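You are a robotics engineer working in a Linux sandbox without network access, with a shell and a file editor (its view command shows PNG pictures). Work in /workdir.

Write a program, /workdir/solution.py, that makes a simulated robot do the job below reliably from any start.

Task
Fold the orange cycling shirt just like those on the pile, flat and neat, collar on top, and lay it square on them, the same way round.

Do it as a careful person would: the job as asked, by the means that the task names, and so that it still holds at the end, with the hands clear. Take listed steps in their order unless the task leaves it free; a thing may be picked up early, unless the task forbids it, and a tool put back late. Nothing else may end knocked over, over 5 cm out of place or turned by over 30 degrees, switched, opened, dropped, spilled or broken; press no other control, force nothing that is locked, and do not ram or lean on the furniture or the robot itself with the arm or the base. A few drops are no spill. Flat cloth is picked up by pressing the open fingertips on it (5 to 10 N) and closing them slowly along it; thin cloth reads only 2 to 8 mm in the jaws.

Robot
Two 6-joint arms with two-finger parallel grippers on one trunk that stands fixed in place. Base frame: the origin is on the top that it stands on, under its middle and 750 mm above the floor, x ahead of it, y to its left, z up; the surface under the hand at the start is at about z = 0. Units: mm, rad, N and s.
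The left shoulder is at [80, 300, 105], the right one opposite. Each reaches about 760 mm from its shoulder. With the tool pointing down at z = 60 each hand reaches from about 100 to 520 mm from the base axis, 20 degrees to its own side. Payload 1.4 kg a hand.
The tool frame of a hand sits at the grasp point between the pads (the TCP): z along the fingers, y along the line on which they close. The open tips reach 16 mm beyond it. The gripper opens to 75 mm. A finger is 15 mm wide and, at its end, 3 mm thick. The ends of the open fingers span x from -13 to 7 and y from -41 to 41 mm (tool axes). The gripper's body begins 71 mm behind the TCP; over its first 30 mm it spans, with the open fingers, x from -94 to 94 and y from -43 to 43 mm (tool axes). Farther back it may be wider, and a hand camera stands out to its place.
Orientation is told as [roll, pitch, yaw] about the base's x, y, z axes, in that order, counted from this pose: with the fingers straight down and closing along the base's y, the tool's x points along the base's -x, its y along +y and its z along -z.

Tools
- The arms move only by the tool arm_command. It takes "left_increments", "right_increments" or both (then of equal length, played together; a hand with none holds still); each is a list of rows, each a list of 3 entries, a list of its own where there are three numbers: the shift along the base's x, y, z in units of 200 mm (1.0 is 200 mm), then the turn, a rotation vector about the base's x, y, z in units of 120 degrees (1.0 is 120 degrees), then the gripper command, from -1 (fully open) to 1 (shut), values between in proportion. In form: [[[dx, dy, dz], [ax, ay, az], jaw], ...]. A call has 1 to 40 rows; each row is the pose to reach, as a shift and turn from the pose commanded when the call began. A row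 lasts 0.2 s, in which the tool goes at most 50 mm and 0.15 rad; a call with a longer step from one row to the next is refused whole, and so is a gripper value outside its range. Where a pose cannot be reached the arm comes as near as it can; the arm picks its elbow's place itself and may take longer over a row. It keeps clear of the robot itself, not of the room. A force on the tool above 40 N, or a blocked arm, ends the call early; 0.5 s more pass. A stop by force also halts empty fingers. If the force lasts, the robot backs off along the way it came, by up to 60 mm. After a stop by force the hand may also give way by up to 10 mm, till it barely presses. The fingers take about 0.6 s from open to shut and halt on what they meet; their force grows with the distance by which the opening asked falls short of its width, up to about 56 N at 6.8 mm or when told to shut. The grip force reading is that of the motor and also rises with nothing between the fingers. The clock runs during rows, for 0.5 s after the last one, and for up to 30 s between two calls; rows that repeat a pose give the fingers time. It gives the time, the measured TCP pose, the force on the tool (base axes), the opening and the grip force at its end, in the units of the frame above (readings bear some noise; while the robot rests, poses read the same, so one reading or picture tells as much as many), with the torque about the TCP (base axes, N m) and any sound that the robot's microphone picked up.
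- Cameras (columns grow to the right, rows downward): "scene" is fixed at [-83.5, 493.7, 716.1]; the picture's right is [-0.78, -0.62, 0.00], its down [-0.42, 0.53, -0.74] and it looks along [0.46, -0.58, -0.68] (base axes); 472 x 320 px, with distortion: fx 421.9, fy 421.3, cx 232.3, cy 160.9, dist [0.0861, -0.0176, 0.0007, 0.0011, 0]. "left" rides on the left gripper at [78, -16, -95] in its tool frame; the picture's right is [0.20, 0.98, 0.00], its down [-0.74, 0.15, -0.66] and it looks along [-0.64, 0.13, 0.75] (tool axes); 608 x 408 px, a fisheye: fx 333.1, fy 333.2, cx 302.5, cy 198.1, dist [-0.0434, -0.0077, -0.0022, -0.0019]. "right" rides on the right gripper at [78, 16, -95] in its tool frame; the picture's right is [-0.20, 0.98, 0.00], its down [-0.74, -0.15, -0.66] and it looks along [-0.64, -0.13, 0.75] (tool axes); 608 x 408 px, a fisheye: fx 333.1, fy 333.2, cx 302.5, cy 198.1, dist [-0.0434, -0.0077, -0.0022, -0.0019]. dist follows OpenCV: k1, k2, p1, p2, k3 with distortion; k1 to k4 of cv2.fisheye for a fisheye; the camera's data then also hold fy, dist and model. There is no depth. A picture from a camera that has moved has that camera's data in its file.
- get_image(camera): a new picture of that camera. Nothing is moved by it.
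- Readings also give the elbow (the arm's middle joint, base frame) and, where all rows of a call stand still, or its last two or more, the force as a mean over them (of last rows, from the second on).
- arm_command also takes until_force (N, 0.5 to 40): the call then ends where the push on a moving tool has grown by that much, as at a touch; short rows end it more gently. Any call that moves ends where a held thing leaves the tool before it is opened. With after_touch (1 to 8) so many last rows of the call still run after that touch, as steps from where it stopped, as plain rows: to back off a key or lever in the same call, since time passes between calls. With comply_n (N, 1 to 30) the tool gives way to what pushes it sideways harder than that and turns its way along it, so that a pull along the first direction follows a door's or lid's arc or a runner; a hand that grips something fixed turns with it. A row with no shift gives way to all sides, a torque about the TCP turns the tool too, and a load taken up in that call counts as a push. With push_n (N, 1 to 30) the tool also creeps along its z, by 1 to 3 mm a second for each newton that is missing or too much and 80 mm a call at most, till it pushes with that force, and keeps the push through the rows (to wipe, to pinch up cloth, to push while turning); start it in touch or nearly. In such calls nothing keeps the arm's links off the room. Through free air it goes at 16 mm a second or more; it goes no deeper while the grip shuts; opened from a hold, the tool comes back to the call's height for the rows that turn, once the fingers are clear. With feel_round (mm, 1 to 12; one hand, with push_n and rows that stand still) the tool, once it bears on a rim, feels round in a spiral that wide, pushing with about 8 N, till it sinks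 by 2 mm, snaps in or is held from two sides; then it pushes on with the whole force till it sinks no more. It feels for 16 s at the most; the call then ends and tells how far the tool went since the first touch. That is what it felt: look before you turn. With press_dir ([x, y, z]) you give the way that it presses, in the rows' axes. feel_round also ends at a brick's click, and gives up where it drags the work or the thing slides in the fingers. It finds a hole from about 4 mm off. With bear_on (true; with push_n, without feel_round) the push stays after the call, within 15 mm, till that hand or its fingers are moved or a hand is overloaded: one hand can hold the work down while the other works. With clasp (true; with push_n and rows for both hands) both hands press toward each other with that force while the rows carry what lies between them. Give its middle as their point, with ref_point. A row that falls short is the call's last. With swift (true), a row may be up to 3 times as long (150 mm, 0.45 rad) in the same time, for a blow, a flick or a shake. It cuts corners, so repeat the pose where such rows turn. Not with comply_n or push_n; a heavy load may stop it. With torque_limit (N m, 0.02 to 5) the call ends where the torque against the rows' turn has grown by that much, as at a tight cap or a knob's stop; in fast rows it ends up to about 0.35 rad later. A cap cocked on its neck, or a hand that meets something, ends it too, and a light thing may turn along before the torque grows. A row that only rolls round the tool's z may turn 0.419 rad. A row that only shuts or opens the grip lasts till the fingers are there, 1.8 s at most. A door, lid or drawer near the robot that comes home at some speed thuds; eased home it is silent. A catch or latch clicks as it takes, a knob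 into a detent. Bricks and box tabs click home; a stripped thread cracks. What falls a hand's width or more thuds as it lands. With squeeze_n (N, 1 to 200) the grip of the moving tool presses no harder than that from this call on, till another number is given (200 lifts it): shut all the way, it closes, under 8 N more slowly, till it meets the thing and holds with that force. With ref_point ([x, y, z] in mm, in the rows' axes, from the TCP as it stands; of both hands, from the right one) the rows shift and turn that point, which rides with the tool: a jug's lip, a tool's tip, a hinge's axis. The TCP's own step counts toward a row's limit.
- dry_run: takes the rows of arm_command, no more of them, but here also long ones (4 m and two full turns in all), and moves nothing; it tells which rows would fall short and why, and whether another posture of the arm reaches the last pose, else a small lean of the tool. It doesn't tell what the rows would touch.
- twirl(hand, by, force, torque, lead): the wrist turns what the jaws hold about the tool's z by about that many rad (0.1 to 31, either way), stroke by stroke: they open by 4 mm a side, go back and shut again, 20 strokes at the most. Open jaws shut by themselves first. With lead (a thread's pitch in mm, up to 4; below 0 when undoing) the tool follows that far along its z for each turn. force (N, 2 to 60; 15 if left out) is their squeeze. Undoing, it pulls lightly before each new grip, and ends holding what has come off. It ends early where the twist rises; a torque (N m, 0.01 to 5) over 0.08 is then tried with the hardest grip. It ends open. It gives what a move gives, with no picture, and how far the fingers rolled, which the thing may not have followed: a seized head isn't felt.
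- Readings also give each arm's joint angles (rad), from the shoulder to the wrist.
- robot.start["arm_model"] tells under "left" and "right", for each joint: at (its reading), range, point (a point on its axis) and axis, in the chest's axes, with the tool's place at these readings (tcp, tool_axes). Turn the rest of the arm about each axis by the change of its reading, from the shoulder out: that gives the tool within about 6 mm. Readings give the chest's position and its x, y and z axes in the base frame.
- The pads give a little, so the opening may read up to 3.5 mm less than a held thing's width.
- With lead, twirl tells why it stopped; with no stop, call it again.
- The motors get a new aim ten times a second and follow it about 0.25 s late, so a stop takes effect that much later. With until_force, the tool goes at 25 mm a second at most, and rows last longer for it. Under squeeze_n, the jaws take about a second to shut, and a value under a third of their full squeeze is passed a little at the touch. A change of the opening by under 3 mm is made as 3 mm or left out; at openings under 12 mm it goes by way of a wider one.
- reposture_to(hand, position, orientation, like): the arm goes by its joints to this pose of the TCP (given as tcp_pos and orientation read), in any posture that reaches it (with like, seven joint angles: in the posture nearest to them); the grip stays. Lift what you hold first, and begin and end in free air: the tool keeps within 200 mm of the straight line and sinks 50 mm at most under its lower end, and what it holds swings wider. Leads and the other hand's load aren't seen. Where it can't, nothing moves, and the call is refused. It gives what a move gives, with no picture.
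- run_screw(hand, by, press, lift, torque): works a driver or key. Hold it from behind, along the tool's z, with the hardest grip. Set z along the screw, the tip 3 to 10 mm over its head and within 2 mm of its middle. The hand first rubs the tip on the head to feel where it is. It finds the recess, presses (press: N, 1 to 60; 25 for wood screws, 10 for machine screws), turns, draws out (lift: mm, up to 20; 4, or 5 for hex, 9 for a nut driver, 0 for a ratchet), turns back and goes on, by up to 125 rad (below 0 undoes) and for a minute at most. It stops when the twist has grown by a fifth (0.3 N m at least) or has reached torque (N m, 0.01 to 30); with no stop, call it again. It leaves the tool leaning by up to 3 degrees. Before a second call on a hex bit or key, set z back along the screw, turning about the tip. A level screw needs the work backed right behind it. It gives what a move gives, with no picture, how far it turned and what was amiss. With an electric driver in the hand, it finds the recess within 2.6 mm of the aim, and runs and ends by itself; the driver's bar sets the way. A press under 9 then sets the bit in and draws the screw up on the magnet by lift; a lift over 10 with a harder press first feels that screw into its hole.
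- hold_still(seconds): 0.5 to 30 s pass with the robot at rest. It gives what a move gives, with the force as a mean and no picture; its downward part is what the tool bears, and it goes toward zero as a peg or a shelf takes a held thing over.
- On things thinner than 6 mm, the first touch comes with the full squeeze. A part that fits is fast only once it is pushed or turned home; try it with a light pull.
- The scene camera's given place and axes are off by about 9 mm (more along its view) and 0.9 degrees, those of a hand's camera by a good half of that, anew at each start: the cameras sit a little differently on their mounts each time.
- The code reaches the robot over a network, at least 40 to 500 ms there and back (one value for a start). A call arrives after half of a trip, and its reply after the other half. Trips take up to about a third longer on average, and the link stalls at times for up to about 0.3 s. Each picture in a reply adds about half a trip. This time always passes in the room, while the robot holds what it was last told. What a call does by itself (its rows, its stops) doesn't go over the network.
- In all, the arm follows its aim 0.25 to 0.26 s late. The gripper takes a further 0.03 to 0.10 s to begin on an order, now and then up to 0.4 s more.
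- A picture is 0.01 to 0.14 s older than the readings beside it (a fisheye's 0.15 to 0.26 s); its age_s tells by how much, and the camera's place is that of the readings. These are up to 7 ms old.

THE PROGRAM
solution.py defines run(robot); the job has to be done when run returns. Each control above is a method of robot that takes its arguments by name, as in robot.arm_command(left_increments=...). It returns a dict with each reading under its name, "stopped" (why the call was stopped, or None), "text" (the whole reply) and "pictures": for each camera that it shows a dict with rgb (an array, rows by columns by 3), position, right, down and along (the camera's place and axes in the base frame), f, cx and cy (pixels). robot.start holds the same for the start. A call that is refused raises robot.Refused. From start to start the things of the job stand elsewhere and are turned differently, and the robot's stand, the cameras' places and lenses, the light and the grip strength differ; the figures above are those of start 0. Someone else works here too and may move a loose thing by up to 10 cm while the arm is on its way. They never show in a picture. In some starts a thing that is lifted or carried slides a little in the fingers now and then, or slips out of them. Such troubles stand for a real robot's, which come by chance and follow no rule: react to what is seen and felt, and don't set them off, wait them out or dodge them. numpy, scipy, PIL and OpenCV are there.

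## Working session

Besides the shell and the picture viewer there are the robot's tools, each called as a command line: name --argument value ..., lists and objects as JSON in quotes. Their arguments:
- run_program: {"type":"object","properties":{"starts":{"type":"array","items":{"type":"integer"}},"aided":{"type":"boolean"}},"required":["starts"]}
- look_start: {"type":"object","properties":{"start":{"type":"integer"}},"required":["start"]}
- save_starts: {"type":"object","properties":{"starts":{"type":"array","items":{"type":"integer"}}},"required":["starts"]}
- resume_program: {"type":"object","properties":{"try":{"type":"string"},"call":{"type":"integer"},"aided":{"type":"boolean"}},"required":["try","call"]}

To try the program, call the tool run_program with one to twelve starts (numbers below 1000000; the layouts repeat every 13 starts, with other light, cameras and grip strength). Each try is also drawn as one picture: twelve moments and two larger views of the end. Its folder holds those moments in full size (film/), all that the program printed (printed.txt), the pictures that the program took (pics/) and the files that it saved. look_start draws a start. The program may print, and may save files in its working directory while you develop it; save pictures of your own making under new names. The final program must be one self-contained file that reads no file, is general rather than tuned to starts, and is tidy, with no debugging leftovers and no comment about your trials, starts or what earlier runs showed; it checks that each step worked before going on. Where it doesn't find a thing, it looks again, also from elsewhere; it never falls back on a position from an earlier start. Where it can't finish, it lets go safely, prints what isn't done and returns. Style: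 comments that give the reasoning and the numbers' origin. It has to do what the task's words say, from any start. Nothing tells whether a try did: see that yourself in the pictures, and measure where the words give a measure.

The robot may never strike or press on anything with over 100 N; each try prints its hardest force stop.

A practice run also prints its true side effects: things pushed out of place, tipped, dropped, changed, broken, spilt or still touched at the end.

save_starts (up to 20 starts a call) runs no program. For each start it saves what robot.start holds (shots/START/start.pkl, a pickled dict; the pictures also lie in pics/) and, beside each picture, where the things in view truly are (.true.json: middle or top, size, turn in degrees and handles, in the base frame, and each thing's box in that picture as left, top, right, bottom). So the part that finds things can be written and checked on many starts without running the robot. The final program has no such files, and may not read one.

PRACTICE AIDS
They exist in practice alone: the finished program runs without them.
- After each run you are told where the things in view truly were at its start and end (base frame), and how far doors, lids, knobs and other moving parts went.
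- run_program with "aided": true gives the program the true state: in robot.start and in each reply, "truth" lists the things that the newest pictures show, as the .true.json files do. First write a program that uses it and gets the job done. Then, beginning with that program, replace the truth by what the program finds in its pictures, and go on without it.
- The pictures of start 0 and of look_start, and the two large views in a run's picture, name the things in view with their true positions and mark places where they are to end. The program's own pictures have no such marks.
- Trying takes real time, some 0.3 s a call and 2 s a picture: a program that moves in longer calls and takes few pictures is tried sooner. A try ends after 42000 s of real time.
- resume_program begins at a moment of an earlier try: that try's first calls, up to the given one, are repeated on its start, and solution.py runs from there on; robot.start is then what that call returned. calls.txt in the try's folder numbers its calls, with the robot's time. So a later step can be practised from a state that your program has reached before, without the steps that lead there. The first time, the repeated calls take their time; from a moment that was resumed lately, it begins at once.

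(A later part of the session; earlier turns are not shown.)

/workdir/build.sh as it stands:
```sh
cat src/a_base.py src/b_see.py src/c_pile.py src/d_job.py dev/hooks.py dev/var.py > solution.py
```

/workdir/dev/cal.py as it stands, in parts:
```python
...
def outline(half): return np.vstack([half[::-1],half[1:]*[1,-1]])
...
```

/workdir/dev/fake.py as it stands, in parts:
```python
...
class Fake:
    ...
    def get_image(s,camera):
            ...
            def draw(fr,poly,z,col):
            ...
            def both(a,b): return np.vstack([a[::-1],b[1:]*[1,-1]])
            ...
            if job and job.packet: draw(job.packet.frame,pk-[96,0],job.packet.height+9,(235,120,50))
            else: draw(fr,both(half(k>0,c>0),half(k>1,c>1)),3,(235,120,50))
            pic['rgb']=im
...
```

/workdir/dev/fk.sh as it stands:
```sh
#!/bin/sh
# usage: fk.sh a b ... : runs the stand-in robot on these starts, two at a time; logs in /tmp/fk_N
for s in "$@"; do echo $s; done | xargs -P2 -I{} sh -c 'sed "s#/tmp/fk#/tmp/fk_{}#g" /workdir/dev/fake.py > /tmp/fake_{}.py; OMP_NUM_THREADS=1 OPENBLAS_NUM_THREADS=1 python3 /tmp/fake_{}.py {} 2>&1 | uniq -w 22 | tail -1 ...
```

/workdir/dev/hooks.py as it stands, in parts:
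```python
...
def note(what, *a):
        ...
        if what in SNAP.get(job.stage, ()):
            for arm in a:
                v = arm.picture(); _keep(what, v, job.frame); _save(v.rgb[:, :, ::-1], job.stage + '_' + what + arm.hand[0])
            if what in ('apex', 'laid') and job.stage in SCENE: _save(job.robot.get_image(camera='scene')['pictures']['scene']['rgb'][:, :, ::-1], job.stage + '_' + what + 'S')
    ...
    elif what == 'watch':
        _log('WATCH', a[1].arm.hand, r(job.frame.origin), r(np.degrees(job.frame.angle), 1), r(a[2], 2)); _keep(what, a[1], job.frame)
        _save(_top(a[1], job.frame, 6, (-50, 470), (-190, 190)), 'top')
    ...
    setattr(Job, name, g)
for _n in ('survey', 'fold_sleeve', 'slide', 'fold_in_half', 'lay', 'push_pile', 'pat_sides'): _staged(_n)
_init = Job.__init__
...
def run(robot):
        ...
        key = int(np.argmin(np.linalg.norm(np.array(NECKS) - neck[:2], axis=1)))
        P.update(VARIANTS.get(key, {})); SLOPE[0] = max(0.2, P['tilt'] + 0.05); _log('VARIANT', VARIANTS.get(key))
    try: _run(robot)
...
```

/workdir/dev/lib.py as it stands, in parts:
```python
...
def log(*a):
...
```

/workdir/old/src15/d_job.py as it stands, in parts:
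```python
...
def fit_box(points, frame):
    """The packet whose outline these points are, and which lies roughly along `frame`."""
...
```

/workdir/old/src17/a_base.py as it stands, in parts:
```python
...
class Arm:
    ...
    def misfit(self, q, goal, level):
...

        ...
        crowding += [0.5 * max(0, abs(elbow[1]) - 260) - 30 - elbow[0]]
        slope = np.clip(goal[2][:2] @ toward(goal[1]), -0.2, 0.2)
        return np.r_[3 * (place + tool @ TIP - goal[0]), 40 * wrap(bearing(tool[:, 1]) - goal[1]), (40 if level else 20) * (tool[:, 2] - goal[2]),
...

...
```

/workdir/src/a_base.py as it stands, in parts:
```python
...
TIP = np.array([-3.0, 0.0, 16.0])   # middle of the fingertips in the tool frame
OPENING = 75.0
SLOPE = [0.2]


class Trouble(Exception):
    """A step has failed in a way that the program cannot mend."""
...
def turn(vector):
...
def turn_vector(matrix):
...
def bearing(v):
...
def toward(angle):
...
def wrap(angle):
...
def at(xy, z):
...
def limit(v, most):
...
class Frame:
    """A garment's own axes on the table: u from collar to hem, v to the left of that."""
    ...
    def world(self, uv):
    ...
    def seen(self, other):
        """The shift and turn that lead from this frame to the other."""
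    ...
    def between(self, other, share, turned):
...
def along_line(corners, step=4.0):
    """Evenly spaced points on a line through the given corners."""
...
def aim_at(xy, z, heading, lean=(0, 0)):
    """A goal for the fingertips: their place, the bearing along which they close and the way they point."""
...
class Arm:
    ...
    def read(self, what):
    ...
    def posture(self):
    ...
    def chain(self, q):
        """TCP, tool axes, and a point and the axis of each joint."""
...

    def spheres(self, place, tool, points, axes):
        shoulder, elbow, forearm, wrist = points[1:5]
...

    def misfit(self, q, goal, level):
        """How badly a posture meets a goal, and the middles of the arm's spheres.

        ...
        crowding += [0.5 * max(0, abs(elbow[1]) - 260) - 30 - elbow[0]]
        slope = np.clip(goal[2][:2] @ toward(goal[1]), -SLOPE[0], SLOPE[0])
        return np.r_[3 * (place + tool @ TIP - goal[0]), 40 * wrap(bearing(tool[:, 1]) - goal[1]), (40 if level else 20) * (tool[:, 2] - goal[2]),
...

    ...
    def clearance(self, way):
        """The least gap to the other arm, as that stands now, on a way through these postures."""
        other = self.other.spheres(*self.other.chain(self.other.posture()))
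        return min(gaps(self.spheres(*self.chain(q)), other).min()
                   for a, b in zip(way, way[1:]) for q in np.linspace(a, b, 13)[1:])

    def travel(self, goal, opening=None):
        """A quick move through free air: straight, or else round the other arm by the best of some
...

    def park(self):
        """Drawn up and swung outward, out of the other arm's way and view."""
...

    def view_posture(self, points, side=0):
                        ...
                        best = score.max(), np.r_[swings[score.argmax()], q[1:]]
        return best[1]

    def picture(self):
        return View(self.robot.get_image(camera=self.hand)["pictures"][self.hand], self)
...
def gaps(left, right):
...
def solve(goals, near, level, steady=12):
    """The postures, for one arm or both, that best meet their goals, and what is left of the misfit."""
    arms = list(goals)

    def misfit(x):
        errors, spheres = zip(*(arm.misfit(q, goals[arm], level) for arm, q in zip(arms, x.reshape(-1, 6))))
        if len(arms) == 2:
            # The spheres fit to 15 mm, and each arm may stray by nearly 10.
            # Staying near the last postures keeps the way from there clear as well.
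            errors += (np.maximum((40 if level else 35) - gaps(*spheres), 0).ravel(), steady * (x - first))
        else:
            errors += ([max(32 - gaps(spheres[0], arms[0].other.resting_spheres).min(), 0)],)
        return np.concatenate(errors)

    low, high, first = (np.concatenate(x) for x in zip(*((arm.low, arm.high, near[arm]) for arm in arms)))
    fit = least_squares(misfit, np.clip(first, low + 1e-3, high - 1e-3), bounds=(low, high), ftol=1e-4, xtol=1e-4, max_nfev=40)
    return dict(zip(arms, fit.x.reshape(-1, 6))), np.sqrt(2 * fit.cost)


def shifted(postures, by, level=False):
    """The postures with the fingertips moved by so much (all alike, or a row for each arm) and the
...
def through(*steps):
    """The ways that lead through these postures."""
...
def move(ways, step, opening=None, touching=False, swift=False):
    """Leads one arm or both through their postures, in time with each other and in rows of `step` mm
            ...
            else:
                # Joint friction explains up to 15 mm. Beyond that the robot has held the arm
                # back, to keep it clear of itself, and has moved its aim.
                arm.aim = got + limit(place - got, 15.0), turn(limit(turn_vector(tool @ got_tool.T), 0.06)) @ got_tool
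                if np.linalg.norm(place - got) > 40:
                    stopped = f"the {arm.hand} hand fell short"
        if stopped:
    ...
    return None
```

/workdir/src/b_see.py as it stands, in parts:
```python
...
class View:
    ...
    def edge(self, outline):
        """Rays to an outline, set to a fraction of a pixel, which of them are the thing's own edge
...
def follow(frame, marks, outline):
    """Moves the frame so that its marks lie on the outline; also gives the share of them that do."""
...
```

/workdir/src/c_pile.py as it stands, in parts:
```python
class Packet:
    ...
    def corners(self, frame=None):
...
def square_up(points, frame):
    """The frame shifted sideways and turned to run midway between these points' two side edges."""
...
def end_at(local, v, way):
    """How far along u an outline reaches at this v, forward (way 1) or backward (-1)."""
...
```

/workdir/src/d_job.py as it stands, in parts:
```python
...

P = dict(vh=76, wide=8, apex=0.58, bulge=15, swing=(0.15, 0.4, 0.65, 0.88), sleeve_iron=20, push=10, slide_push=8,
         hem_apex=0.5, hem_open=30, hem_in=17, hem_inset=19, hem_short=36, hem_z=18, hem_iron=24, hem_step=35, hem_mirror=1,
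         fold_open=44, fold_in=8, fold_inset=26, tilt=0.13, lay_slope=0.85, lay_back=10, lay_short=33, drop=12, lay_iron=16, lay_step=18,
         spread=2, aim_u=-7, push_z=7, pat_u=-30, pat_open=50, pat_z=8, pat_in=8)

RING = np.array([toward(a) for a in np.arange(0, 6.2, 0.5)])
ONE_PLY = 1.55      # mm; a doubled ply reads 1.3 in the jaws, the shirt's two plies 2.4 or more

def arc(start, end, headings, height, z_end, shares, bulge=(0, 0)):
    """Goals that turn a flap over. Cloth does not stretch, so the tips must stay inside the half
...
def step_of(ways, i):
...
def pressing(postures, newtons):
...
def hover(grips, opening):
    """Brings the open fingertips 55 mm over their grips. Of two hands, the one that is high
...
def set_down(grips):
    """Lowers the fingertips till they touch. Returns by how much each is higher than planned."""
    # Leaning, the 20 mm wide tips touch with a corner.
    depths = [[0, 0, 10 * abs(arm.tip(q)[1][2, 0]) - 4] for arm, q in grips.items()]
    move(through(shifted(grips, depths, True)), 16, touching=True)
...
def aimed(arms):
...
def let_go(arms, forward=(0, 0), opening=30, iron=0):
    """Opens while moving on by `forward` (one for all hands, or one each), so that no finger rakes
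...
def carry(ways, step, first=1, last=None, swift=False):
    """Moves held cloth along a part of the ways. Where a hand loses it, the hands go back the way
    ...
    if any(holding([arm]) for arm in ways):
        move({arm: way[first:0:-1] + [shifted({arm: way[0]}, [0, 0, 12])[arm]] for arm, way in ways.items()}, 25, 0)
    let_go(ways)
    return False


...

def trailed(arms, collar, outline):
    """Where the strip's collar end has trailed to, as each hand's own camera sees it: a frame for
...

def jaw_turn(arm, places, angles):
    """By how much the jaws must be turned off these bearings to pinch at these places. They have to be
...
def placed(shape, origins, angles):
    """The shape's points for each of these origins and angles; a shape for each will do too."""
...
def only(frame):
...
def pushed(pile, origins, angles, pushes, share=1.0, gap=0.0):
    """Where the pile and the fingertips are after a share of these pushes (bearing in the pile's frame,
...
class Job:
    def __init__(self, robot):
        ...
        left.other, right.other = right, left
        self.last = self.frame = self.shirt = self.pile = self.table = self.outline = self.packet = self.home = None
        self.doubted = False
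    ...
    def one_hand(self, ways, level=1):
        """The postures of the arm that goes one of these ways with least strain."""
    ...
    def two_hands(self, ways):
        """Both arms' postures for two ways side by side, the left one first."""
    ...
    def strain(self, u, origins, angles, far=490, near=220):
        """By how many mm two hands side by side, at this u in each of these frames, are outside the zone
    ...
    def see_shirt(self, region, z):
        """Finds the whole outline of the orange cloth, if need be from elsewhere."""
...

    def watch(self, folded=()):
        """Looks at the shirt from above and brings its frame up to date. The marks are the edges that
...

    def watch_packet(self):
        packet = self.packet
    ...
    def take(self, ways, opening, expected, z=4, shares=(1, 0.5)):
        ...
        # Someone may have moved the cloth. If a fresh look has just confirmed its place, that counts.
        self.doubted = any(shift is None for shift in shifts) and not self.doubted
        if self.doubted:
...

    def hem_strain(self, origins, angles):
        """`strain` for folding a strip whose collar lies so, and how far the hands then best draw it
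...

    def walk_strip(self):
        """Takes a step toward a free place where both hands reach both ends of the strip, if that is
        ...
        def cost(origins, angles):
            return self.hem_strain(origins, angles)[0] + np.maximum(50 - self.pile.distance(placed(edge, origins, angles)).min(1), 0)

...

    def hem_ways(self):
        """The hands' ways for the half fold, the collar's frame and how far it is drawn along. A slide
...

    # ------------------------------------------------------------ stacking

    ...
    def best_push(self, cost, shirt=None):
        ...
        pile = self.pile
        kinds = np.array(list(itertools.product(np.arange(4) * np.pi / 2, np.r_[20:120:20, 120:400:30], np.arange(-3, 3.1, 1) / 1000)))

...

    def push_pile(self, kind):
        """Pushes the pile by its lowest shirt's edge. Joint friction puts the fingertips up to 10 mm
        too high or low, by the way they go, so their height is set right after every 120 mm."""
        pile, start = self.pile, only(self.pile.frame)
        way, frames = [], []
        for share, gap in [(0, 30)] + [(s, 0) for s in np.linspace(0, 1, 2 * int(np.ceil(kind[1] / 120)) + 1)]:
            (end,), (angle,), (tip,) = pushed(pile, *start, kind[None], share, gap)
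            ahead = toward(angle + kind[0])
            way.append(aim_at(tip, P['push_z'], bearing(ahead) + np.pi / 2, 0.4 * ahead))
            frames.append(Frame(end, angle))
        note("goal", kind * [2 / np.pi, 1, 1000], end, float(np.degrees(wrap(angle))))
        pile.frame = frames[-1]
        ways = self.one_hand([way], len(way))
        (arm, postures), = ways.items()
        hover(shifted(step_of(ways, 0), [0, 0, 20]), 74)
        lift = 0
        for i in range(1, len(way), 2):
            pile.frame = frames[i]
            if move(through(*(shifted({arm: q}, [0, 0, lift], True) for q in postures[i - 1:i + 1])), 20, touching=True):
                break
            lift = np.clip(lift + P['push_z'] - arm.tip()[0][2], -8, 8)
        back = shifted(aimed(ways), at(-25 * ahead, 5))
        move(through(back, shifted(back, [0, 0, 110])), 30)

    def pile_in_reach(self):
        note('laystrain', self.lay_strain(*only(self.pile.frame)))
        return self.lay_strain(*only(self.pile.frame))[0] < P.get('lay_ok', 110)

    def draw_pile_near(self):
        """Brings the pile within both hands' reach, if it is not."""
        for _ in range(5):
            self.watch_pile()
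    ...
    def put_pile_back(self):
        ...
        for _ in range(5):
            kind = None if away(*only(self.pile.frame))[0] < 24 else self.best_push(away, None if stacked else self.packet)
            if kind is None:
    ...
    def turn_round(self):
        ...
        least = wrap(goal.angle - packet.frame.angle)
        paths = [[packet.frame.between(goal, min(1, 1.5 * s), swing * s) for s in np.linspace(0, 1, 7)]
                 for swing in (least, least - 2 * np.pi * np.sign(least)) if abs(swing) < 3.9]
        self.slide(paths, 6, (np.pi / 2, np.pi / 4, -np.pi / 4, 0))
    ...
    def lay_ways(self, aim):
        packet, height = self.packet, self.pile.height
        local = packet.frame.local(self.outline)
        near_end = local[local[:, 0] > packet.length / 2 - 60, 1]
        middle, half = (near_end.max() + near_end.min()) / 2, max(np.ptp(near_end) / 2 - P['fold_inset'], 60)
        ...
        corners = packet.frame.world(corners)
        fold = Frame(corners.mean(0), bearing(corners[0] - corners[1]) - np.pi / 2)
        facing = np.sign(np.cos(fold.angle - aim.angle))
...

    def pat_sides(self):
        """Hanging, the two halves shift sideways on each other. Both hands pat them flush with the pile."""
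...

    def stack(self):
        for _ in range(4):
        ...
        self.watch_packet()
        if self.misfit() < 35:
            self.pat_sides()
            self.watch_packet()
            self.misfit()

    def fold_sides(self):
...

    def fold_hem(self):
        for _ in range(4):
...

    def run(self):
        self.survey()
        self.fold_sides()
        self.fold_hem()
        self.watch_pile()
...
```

```bash
cd /workdir; cat > /tmp/errs.py <<'EOF'
import pickle, numpy as np, sys
G={}; exec(open('/workdir/src/a_base.py').read(),G)
class R: pass
np.set_printoptions(linewidth=220,suppress=True,precision=1)
run=sys.argv[1]
for s in sys.argv[2:]:
    r=R(); r.start=pickle.load(open(f'/workdir/shots/{s}/start.pkl','rb'))
    A={h:G['Arm'](r,h) for h in G['HANDS']}
    M=pickle.load(open(f'/workdir/runs/{run}_start{s}/moves.pkl','rb'))
    for h,a in A.items():
        E=[]
        for m in M:
            if m['hand']!=h: continue
            p,T=a.chain(m['q'])[:2]
            if p[2]<70 or 'arm can' in m['text'] or 'stopped in' in m['text']: continue
            E.append(np.r_[p-m['aim'][0],np.degrees(G['turn_vector'](T@m['aim'][1].T))])
        E=np.array(E); n=len(E); rot=np.linalg.norm(E[:,3:],axis=1)
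        print(s,h[0],n,'start',np.array(r.start[h+'_tcp_pos']),np.degrees(r.start[h+'_orientation']),'1st',E[:n//2].mean(0),'2nd',E[n//2:].mean(0),'sd',E.std(0),'clips',(rot>3.44).sum(),(np.linalg.norm(E[:,:3],axis=1)>15).sum(), 'max %.1f'%rot.max())
EOF
python3 /tmp/errs.py 019 13 14 15 16 17 18 19 20 22 23 24 25
```

```text
13 l 59 start [395.5 295.9 115.8] [-0.3  1.2  0. ] 1st [ 0.3 -0.2  0.4 -0.  -0.  -0. ] 2nd [ 2.2  1.3 -1.7  0.3  0.4 -0.1] sd [4.2 3.9 4.1 0.8 0.8 0.7] clips 1 1 max 4.5
13 r 38 start [ 396.5 -295.7  121.9] [0.4 1.8 0. ] 1st [ 1.5  0.5 -0.2  0.1 -0.2  0.1] 2nd [ 0.  -1.7 -3.8 -0.5  0.3  0.4] sd [4.6 2.4 5.1 1.1 0.9 0.9] clips 1 1 max 5.9
14 l 52 start [396.  296.2 109.9] [-0.2  1.1  0.2] 1st [ 0.5  0.3  0.3  0.1 -0.1 -0.1] 2nd [-0.5 -0.9 -0.1 -0.2  0.1 -0.1] sd [1.8 1.5 3.5 0.4 0.5 0.2] clips 0 0 max 1.6
14 r 40 start [ 398.7 -296.1  120.4] [ 0.3  1.3 -0.1] 1st [ 0.2  0.4 -0.6  0.   0.1  0. ] 2nd [-0.5  0.7  0.3  0.   0.   0. ] sd [1.6 1.4 3.6 0.4 0.4 0.3] clips 0 0 max 1.2
15 l 48 start [396.4 296.1 115.6] [-0.3  0.9  0.2] 1st [ 0.4  0.1  0.1  0.1 -0.1 -0. ] 2nd [-0.7 -0.4 -1.2 -0.2  0.1 -0. ] sd [1.7 1.1 4.  0.5 0.6 0.2] clips 0 0 max 1.2
15 r 27 start [ 396.6 -296.3  120.7] [ 0.3  1.7 -0.1] 1st [ 0.6  0.2  0.3 -0.1 -0.1  0.1] 2nd [ 0.  -0.2 -0.5 -0.2  0.1  0.1] sd [1.6 1.6 3.9 0.4 0.4 0.2] clips 0 0 max 1.0
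16 l 51 start [396.7 296.8 115.2] [-0.1  1.   0.2] 1st [ 2.8 -3.1  0.4  0.1 -0.4  0.4] 2nd [ 6.4 -9.6  2.3 -0.2 -0.3  0.4] sd [3.3 5.  4.5 1.6 1.4 0.8] clips 5 6 max 3.8
16 r 41 start [ 397.4 -296.   120.7] [0.3 1.7 0.1] 1st [-1.5  3.6  0.5  0.  -0.2  0.3] 2nd [-5.7 11.1  0.4  0.5 -0.4  1.9] sd [3.2 5.4 3.8 1.6 0.8 1.2] clips 6 5 max 3.8
17 l 29 start [395.8 295.1 115.3] [-0.5  1.1  0.1] 1st [ 1.2 -0.5  0.6  0.1 -0.2 -0.1] 2nd [ 0.1 -0.8 -0.4  0.   0.1 -0.2] sd [1.9 1.1 3.7 0.4 0.5 0.3] clips 0 0 max 1.3
17 r 43 start [ 397.7 -295.9  120.5] [0.3 1.6 0. ] 1st [ 0.4  0.5 -0.9  0.1 -0.  -0.1] 2nd [ 0.2  0.6  0.4  0.   0.1 -0.1] sd [1.7 1.5 4.5 0.4 0.6 0.2] clips 0 0 max 1.2
18 l 28 start [394.2 296.5 116.9] [-0.3  1.6  0.1] 1st [-0.6  1.5 -0.5  0.   0.1 -0.1] 2nd [-1.7  1.9 -2.5  0.2  0.3 -0.1] sd [2.1 2.1 3.4 0.6 0.5 0.4] clips 0 0 max 1.7
18 r 43 start [ 397.  -295.8  120.8] [ 0.4  1.7 -0.1] 1st [ 0.6  0.1  0.1  0.   0.  -0. ] 2nd [-1.  -3.7 -4.1 -0.4 -0.2 -0.3] sd [2.5 2.7 5.2 0.6 0.8 0.3] clips 0 0 max 1.8
19 l 29 start [394.  296.1 115.7] [-0.4  1.5  0.1] 1st [ 0.1  0.6  0.7  0.1 -0.2 -0.1] 2nd [-0.  -2.5  0.6 -0.3 -0.  -0.2] sd [2.4 2.8 4.4 0.7 0.5 0.3] clips 0 0 max 2.8
19 r 43 start [ 397.5 -296.2  120.5] [ 0.2  1.7 -0.5] 1st [ 0.5 -0.3 -0.6 -0.   0.   0. ] 2nd [-0.4 -0.9  0.5 -0.1  0.1  0. ] sd [2.  1.5 4.7 0.4 0.6 0.3] clips 0 0 max 1.3
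20 l 54 start [397.5 296.1 115.9] [-0.3  0.7  0.2] 1st [-0.1 -0.5 -0.3  0.2  0.  -0.1] 2nd [ 0.5  0.3 -0.  -0.1  0.2 -0. ] sd [3.2 2.9 3.9 0.4 0.5 0.2] clips 0 0 max 1.5
20 r 33 start [ 396.3 -295.8  121.7] [0.4 1.8 0.1] 1st [1.  0.8 0.7 0.  0.  0.1] 2nd [-0.6  1.1 -0.5 -0.1  0.2 -0.1] sd [2.6 3.  4.7 0.4 0.5 0.3] clips 0 0 max 1.2
22 l 57 start [398.5 295.7 112. ] [-0.3  0.6  0. ] 1st [ 0.4 -0.2 -0.2 -0.  -0.  -0. ] 2nd [-0.1 -0.4 -0.3  0.   0.1  0. ] sd [2.  1.3 3.7 0.4 0.6 0.3] clips 0 0 max 1.5
22 r 31 start [ 396.4 -296.1  122.4] [ 0.3  1.7 -0.1] 1st [ 0.4 -0.   0.1 -0.1 -0.2  0. ] 2nd [ 0.   0.3 -0.1  0.1  0.1  0.1] sd [2.1 1.6 4.1 0.5 0.5 0.3] clips 0 0 max 1.8
23 l 23 start [398.7 296.3 119.7] [-0.2  0.4  0.1] 1st [-1.1  0.7 -3.3  0.2 -0.  -0.1] 2nd [ 0.1  0.3 -1.  -0.6  0.6 -0.1] sd [2.9 2.1 6.3 1.  0.9 0.7] clips 2 1 max 4.1
23 r 37 start [ 398.2 -295.9  120.4] [ 0.4  1.5 -0.1] 1st [ 0.5 -0.1  0.4 -0.  -0.  -0. ] 2nd [-1.4 -0.  -0.1 -0.3  0.3  0.1] sd [3.3 3.1 6.1 0.5 0.8 0.7] clips 2 1 max 3.9
24 l 29 start [397.2 295.7 113.5] [-0.5  0.8  0. ] 1st [ 1.6 -0.3  1.6  0.1 -0.2 -0. ] 2nd [-0.9  0.4 -1.7 -0.1  0.3 -0.7] sd [3.7 3.3 6.1 0.9 1.4 1. ] clips 2 1 max 6.3
24 r 42 start [ 396.9 -296.4  120.5] [ 0.2  1.8 -0.4] 1st [-0.1 -0.3  0.1 -0.   0.1 -0. ] 2nd [ 0.4  1.6 -0.7 -0.2  0.2  0. ] sd [2.1 2.1 3.9 0.5 0.6 0.2] clips 0 0 max 2.7
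25 l 33 start [397.4 295.6 115.5] [-0.5  0.7 -0.1] 1st [ 0.1  0.3 -0.7  0.  -0.1  0. ] 2nd [ 1.8 -1.1 -0.6 -0.   0.   0. ] sd [2.7 2.1 4.3 0.5 0.4 0.2] clips 0 0 max 1.3
25 r 47 start [ 397.3 -295.7  120.6] [0.4 1.7 0.3] 1st [ 1.5  0.1 -0.8 -0.  -0.   0. ] 2nd [ 0.4  0.   1.5 -0.1  0.1 -0. ] sd [2.5 3.1 5.6 0.4 0.6 0.3] clips 0 1 max 1.2
```

```bash
cd /workdir; cp -r src old/src19; python3 - <<'EOF'
import re
def sub(path, old, new, count=1):
    s=open(path).read(); assert s.count(old)>=1, (path, old[:60]); open(path,'w').write(s.replace(old,new,count))
A='src/a_base.py'; D='src/d_job.py'
sub(A,"SLOPE = [0.2]\n","")
sub(A,"-SLOPE[0], SLOPE[0])","-0.2, 0.2)")
sub(A,'''    def misfit(self, q, goal, level):''','''    def guarded(self, q):
        """The spheres where the robot's own collision guard, which goes by the readings, has them."""
        return self.spheres(*self.chain(q - self.offsets))

    def misfit(self, q, goal, level):''')
sub(A,'''        other = self.other.spheres(*self.other.chain(self.other.posture()))
        return min(gaps(self.spheres(*self.chain(q)), other).min()
                   for a, b in zip(way, way[1:]) for q in np.linspace(a, b, 13)[1:])
''','''        other = self.other.guarded(self.other.posture())
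        return min(gaps(self.guarded(q), other).min() for a, b in zip(way, way[1:]) for q in np.linspace(a, b, 13)[1:])
''')
s=open(A).read()
i=s.index("    def travel(self"); j=s.index("    def park(self")
s=s[:i]+'''    def free_way(self, goal):
        """Straight, or else round the other arm by the best of some detours, outward or upward."""
        now = self.posture()
        ways = [[now, goal]]
        if self.clearance(ways[0]) < 30:
            for q in (now, goal):
                swung = np.r_[max(q[0] - 0.35, min(q[0], -0.2)), q[1:]]
                moved = [shifted({self: q}, [x, self.side * y, z])[self] for x, y, z in ((0, 70, 30), (60, 50, 30), (0, 40, 90), (0, 170, 30))]
                ways += [[now, via, goal] for via in [swung] + moved]
        return max(ways, key=lambda way: min(self.clearance(way), 30))[1:]

    def travel(self, goal, opening=None):
        """A quick move through free air. Such rows cut corners, so the last posture is repeated."""
        for _ in range(3):
            stopped = move({self: self.free_way(goal) + [goal]}, 125, opening, swift=True)
            if stopped != HELD_BACK:
                break
            # Halfway to its rest the arm is clear of its joints' ends and of the other arm.
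            move({self: [(self.posture() + self.rest) / 2]}, 45)
        if stopped:
            raise Trouble(f"the {self.hand} arm was stopped on its way ({stopped})")

'''+s[j:]
open(A,'w').write(s)
sub(A,"OPENING = 75.0\n","OPENING = 75.0\nHELD_BACK = \"the robot held the arm back\"\n")
sub(A,'''stopped = f"the {arm.hand} hand fell short"''','''stopped = stopped or HELD_BACK''')
sub(A,'''                # Joint friction explains up to 15 mm. Beyond that the robot has held the arm
                # back, to keep it clear of itself, and has moved its aim.
                arm.aim = got + limit(place - got, 15.0), turn(limit(turn_vector(tool @ got_tool.T), 0.06)) @ got_tool
''','''                # Joint friction explains so many mm and rad, and more with cloth in tow. Beyond
                # that the robot has moved its aim, at a stop or to keep the arm clear of itself.
                play, angle = (np.array([6, 6, 11]), 0.03) if swift else (15, 0.06)
                arm.aim = got + np.clip(place - got, -play, play), turn(limit(turn_vector(tool @ got_tool.T), angle)) @ got_tool
''')
sub(A,"        return best[1]\n\n    def picture","        return np.clip(best[1], self.low + self.offsets, self.high + self.offsets)\n\n    def picture")
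sub(A,'''    arms = list(goals)

    def misfit(x):
        errors, spheres = zip(*(arm.misfit(q, goals[arm], level) for arm, q in zip(arms, x.reshape(-1, 6))))
        if len(arms) == 2:
            # The spheres fit to 15 mm, and each arm may stray by nearly 10.
            # Staying near the last postures keeps the way from there clear as well.
            errors += (np.maximum((40 if level else 35) - gaps(*spheres), 0).ravel(), steady * (x - first))
        else:
            errors += ([max(32 - gaps(spheres[0], arms[0].other.resting_spheres).min(), 0)],)
        return np.concatenate(errors)

    low, high, first = (np.concatenate(x) for x in zip(*((arm.low, arm.high, near[arm]) for arm in arms)))
''','''    arms = list(goals)
    misread = [arm.guarded(near[arm]) - arm.spheres(*arm.chain(near[arm])) for arm in arms]

    def misfit(x):
        errors, spheres = zip(*(arm.misfit(q, goals[arm], level) for arm, q in zip(arms, x.reshape(-1, 6))))
        guarded = np.add(spheres, misread)
        if len(arms) == 2:
            # The spheres fit to 15 mm, and each arm may stray by nearly 10.
            # Staying near the last postures keeps the way from there clear as well.
            gap = np.minimum(gaps(*guarded), gaps(*spheres) + 10)
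            errors += (np.maximum((40 if level else 35) - gap, 0).ravel(), steady * (x - first))
        else:
            errors += ([max(32 - gaps(guarded[0], arms[0].other.guarded_rest()).min(), 0)],)
        return np.concatenate(errors)

    low, high, first = (np.concatenate(x) for x in zip(*((arm.low + arm.offsets, arm.high + arm.offsets, near[arm]) for arm in arms)))
''')
sub(A,"arms[0].other.guarded_rest()","arms[0].other.resting_spheres")

# ---- job
s=open(D).read()
i=s.index("P = dict("); j=s.index("RING = ")
s=s[:i]+'''P = dict(vh=76, wide=8, apex=0.58, bulge=15, swing=(0.15, 0.4, 0.65, 0.88), sleeve_iron=20, push=10, slide_push=8,
         hem_land=5, hem_open=30, hem_in=17, hem_inset=19, hem_z=16, hem_iron=24, hem_apex=0.6,
         two_open=44, two_in=8, two_inset=23, two_z=24, two_iron=16, two_apex=0.8, two_slack=45, turn_at=35,
         fold_open=44, fold_in=8, fold_inset=23, tilt=0.13, lay_slope=0.85, lay_back=10, lay_short=33, drop=12, lay_iron=16, lay_step=18,
         spread=2, aim_u=-7, push_z=5)

'''+s[j:]
i=s.index("def trailed("); j=s.index("def jaw_turn(")
s=s[:i]+'''def end_grips(outline, frame, depth, inset):
    """Where the hands pinch the end of this outline that lies ahead in the frame, the left one
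    first: so deep in from that end, and so far from its corners if that leaves them room."""
    local = frame.local(outline)
    across = local[local[:, 0] > local[:, 0].max() - 60, 1]
    middle, half = (across.max() + across.min()) / 2, max(np.ptp(across) / 2 - inset, 62)
    note("corners", float(middle), float(half))
    return frame.world([(end_at(local, v, 1) - depth, v) for v in (middle + half, middle - half)]), half


'''+s[j:]
i=s.index("    def hem_strain("); j=s.index("    def walk_strip(")
s=s[:i]+'''    def strip_strain(self, origins, angles):
        """`strain` for folding up a strip whose collar lies so, from its hem to where the hands let go at last."""
        hem = self.shirt.length - P['hem_in']
        askew = sum(np.abs(jaw_turn(arm, placed([(hem, arm.side * 70)], origins, angles)[:, 0], angles)) for arm in self.arms)
        return self.strain(hem, origins, angles, 510) + 25 * askew + self.strain(120, origins, angles, 525, 190)

'''+s[j:]
s=s.replace("self.hem_strain(origins, angles)[0] +","self.strip_strain(origins, angles) +")
i=s.index("    def hem_ways("); j=s.index("    # ------------------------------------------------------------ stacking")
s=s[:i]+'''    def fold_across(self, crease, k):
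        """Pinches the strip's far end by its corners and turns it over a crease at this u. A slide may
        leave the strip bent, so the part to be taken and the part it lands on are measured each for itself."""
        opening, thick = P[k + '_open'], k == 'two'
        u = self.frame.local(self.outline)[:, 0]
        near = square_up(self.outline[np.abs(u - (2 * crease - u.max())) < 105], self.frame)
        far = square_up(self.outline[u > u.max() - 180], self.frame)
        helds, half = end_grips(self.outline, far, P[k + '_in'], P[k + '_inset'])
        note("strip", near.origin, float(np.degrees(near.angle)), *near.seen(far), float(u.max()), [int(np.degrees(jaw_turn(a, h, far.angle))) for a, h in zip(self.arms, helds)])
        ways = []
        for arm, held in zip(self.arms, helds):
            askew = float(jaw_turn(arm, held, far.angle))
            target = near.world([2 * crease - near.local(held)[0] + thick * P['two_slack'], arm.side * half])
            lean = thick * -0.25 * arm.side * far.axes[1]
            way = arc(held, target, (far.angle + askew, near.angle - askew), P[k + '_apex'] * np.linalg.norm(target - held) / 2, P[k + '_z'], (0.12, 0.35, 0.6, 0.85))
            ways.append([aim_at(held, 2, far.angle + askew, lean - thick * P['tilt'] * far.axes[0])] + [aim_at(tip, tip[2], heading, lean) for tip, heading, _ in way])
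        ways = self.two_hands(ways)
        if not (self.take(ways, opening, self.outline, 4 + 3 * thick, [1] * 5) and carry(ways, 20)):
            return False
        note("laid", *ways)
        let_go(ways, -16 * near.axes[0], 34 if thick else 18, P[k + '_iron'])
        return True

'''+s[j:]
i=s.index("    def push_pile("); j=s.index("    def pile_in_reach(")
s=s[:i]+'''    def push_pile(self, kind):
        """Pushes the pile by its lowest shirt's edge. The fingertips must stay under the bulge of that edge
        and yet off the table, so they feel for the table first and are set right in height every 70 mm."""
        pile, start = self.pile, only(self.pile.frame)
        way, frames = [], []
        for share, gap in [(0, 30), (0, 12)] + [(s, 0) for s in np.linspace(0, 1, int(np.ceil(kind[1] / 70)) + 1)[1:]]:
            (end,), (angle,), (tip,) = pushed(pile, *start, kind[None], share, gap)
            ahead = toward(angle + kind[0])
            way.append(aim_at(tip, 0, bearing(ahead) + np.pi / 2, 0.4 * ahead))
            frames.append(Frame(end, angle))
        note("goal", kind * [2 / np.pi, 1, 1000], end, float(np.degrees(wrap(angle))))
        ways = self.one_hand([way], len(way))
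        (arm, postures), = ways.items()
        first = step_of(ways, 0)
        hover(shifted(first, [0, 0, 25]), 74)
        move(through(pressing(shifted(first, set_down(first), True), 6)), 16, touching=True)
        height = arm.lowest() + P['push_z']
        move(through(shifted(first, [0, 0, height + 12], True)), 16)
        lift = height
        for q, frame in zip(postures[1:], frames[1:]):
            pile.frame = frame
            stopped = move(through(shifted({arm: q}, [0, 0, lift + arm.tip(q)[0][2] - arm.lowest(q)], True)), 18, touching=True)
            if stopped or np.linalg.norm((arm.tip()[0] - arm.tip(q)[0])[:2]) > 25:
                break
            note("pushing", float(height), float(arm.lowest()), float(lift))
            # A force from below tells that the tips scrape, whatever their height reads.
            lift += 3 if arm.read("wrist_force")[2] > 5 else np.clip(0.7 * (height - arm.lowest()), -4, 4)
        back = shifted({arm: arm.posture()}, at(-25 * ahead, 8))
        move(through(back, shifted(back, [0, 0, 110])), 30)

'''+s[j:]
s=s.replace("np.r_[20:120:20, 120:400:30]","np.r_[30:120:15, 120:400:30]").replace("[0] < 24 else self.best_push(away","[0] < 26 else self.best_push(away")
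i=s.index("        local = packet.frame.local(self.outline)\n        near_end"); j=s.index("        fold = Frame(corners.mean(0)")
s=s[:i]+"        corners, half = end_grips(self.outline, packet.frame, P['fold_in'], P['fold_inset'])\n"+s[j:]
i=s.index("    def pat_sides("); j=s.index("    def stack(")
s=s[:i]+s[j:]
s=s.replace('''        if self.misfit() < 35:
            self.pat_sides()
            self.watch_packet()
            self.misfit()
''','''        self.misfit()
''')
i=s.index("    def fold_hem("); j=s.index("    def run(self)")
s=s[:i]+'''    def fold_up(self):
        """Folds the strip to the pile's length. The hem is turned up first and so ends inside the main
        fold; left loose, the side flaps would swing open when the shirt is lifted."""
        for _ in range(4):
            if not self.walk_strip():
                break
            self.watch((1, -1))
        fold = self.shirt.top + self.pile.length + 5
        for crease, k in (((self.shirt.length + fold + P['hem_land']) / 2, 'hem'), (fold, 'two')):
            for _ in range(4):
                self.watch((1, -1), crease if self.fold_across(crease, k) else self.end)
                if self.end < crease + 40:
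                    break
            else:
                raise Trouble("the shirt could not be folded up")
        self.packet = fit_box(self.outline, self.frame.moved([100, 0]))
        if self.packet.width > self.pile.width + 60:
            raise Trouble("the folds did not come out")

'''+s[j:]
s=s.replace("self.fold_hem()","self.fold_up()")
i=s.index("    def watch(self"); j=s.index("    def watch_packet(")
s=s[:i]+'''    def watch(self, folded=(), end=None):
        """Looks at the shirt from above and brings its frame and its far end, expected at `end`, up to
        date. The marks are the edges that folding leaves in place: collar, mid-end and any unfolded side."""
        shirt, wide, end = self.shirt, 150 if len(folded) == 2 else 260, end or self.shirt.length
        view = self.see_shirt(self.frame.world([(u, v) for u in np.linspace(-30, end + 30, 4) for v in (-wide, 0, wide)]), 4 if end > 250 else 7)
        marks = [along_line(np.vstack([shirt.half[3::-1], shirt.half[1:4] * [1, -1]]), 3), along_line([(end, -60), (end, 60)], 6)]
        marks += [along_line(shirt.half[4:] * [1, side], 25) for side in (1, -1) if side not in folded]
        self.frame, share = follow(self.frame, np.vstack(marks), self.outline)
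        if len(folded) == 2:
            self.frame = self.frame.moved([end_at(self.frame.local(self.outline), 0, -1), 0])
        self.end = self.frame.local(self.outline)[:, 0].max()
        note("watch", self, view, share)

'''+s[j:]
s=s.replace("self.packet = self.home = None","self.packet = self.home = self.end = None")
s=s.replace("self.doubted = any(shift is None","self.doubted = all(shift is None")
s=s.replace('''        paths = [[packet.frame.between(goal, min(1, 1.5 * s), swing * s) for s in np.linspace(0, 1, 7)]
''','''        # It is pressed on its thick half, and drawn clear of the robot before it turns.
        paths = [[packet.frame.between(goal, min(1, 2 * s), swing * max(0, s - 0.14) / 0.86).moved([P['turn_at'], 0]) for s in np.linspace(0, 1, 8)]
''')
s=s.replace('''    depths = [[0, 0, 10 * abs(arm.tip(q)[1][2, 0]) - 4] for arm, q in grips.items()]''','''    depths = [[0, 0, arm.tip(q)[0][2] - arm.lowest(q) - 4] for arm, q in grips.items()]''').replace("    # Leaning, the 20 mm wide tips touch with a corner.\n","")
s=s.replace('''[0, 0, 12])[arm]] for arm, way in ways.items()}, 25, 0)
    let_go(ways)''','''[0, 0, 12])[arm]] for arm, way in ways.items()}, 25, 0)
        # If that way is barred too, the cloth is let down where it hangs.
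        move(through(shifted(aimed(ways), [0, 0, min(0, 75 - arm.tip()[0][2])])), 25, 0)
    let_go(ways)''')
open(D,'w').write(s)
sub(A,'''    def spheres(self, place''','''    def lowest(self, q=None):
        """The height of the fingertips' lower corner: they are 20 mm wide."""
        tip, tool = self.tip(q)
        return tip[2] - 10 * abs(tool[2, 0])

    def spheres(self, place''')
H='dev/hooks.py'
sub(H,"'fold_in_half', 'lay', 'push_pile', 'pat_sides'","'fold_across', 'lay', 'push_pile'")
sub(H,"; SLOPE[0] = max(0.2, P['tilt'] + 0.05)","; SNAP.update(P.get('snap', {}))")
sub(H,"r(np.degrees(job.frame.angle), 1), r(a[2], 2))","r(np.degrees(job.frame.angle), 1), r(a[2], 2), 'end', r(job.end))")
sub(H,"            for arm in a:\n                v = arm.picture()","            for arm in a if what != 'apex' else ():\n                v = arm.picture()")
F='dev/fake.py'
sub(F,"else: draw(fr,both(half(k>0,c>0),half(k>1,c>1)),3,(235,120,50))","elif log.count('GAP fold_across'): L=(318,208)[min(log.count('GAP fold_across'),2)-1]; draw(fr,both(half(1,1,L),half(1,1,L)),4,(235,120,50))\n            else: draw(fr,both(half(k>0,c>0),half(k>1,c>1)),3,(235,120,50))")
EOF
cat > dev/var.py <<'EOF'
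NECKS=[[78.0, 8.0], [94.0, 34.0], [71.0, 1.0], [94.0, 2.0], [301.0, -393.0], [268.0, -405.0], [293.0, -365.0], [75.0, -7.0], [82.0, -34.0], [86.0, 65.0], [290.0, -404.0], [273.0, -378.0], [291.0, -401.0]]
SNAP=dict(lay=('pinched',)); SCENE=('lay',)
_s=dict(snap=dict(lay=('pinched','apex')))
_a=dict(); _b=dict(hem_land=25); _c=dict(hem_land=-15, fold_open=52, fold_in=10, lay_short=38); _d=dict(two_open=34, two_in=5, two_slack=36, two_apex=0.95)
VARIANTS={0:dict(_a, **_s), 1:_a, 4:_a, 2:_b, 5:dict(_b, **_s), 10:_b, 3:_c, 7:dict(_c, **_s), 6:_c, 9:_d, 11:dict(_d, **_s), 12:_d, 8:_a}
EOF
sh build.sh; sh dev/fk.sh 0 4 2 5
```

```text
start 0 sim 238 cpu 32.5 l1.9 l21.5 STEPS 20.99 20.99 STRIP [77.91  8.  ] -7.36 [0.   0.71] -0.0 434.65 [17, 0] lr18.7 STRIP [75.72  8.37] -7.57 [ 0.   -0.12] 0.0 324.42 [0, 0] lr8.5 LAYSTRAIN [469.75] GOAL [ 400. -160.] 180.0 39.46 r0.0 LAYSTRAIN [470.69] STEPS 470.69 25.4 GOAL [  3. 360.   2.] [302.58  98.83] 14.23 l14.7 LAYSTRAIN [0.] lr33.9 STEPS 416.92 26.02 GOAL [  1. 360.  -2.] [342.36 448.93] -27.08 l13.8
start 4 sim 219 cpu 35.5 r0.0 r2.7 STEPS 210.12 104.42 GOAL [310.  78.  20.  15.] [ 322.52 -385.31] 65.83 r0.0 STEPS 167.9 57.88 GOAL [120. 350. -40. -40.] [ 122.11 -247.  ] 25.73 r0.0 STEPS 13.41 13.41 STRIP [ 119.69 -246.99] 25.75 [-0.   -0.13] 0.0 435.15 [0, -33] lr9.8 STRIP [ 113.52 -248.22] 25.47 [-0.01 -0.26] 0.0 327.58 [0, 0] lr9.7 LAYSTRAIN [42.9] GOAL [ 380. -120.] 205.0 27.94 r0.0 LAYSTRAIN [41.44] lr14.3
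start 2 sim 234 cpu 30.1 l11.2 l20.9 STEPS 3.19 3.19 STRIP [69.58  0.36] -4.72 [-0.   -0.35] 0.0 434.85 [3, 0] lr15.5 STRIP [67.87  0.84] -4.93 [ 0.   -0.02] 0.0 325.53 [0, 0] lr8.7 LAYSTRAIN [536.43] GOAL [ 400. -160.] 180.0 40.05 r0.0 LAYSTRAIN [537.11] STEPS 537.11 25.7 GOAL [  3. 330.  -3.] [338.08 164.84] -25.45 l5.1 LAYSTRAIN [0.] lr38.3 STEPS 405.38 26.67 GOAL [  1. 330.   3.] [322.48 481.74] 31.16 l3.8
start 5 sim 222 cpu 32.0 r0.0 r0.0 STEPS 215.01 110.32 GOAL [120. 350. -40. -30.] [ 140.59 -263.69] 16.2 r0.0 STEPS 120.74 57.39 GOAL [310.  78.   0.  15.] [ 147.88 -281.49] 31.07 r0.0 STEPS 23.29 23.29 STRIP [ 146.71 -280.18] 31.31 [-0.   -0.09] 0.0 435.29 [0, -52] lr15.7 STRIP [ 146.33 -280.57] 31.32 [ 0.   -0.06] 0.0 325.73 [0, 0] lr9.2 LAYSTRAIN [35.74] GOAL [ 410. -110.] 205.0 34.99 r0.0 LAYSTRAIN [35.31] lr14.5
```

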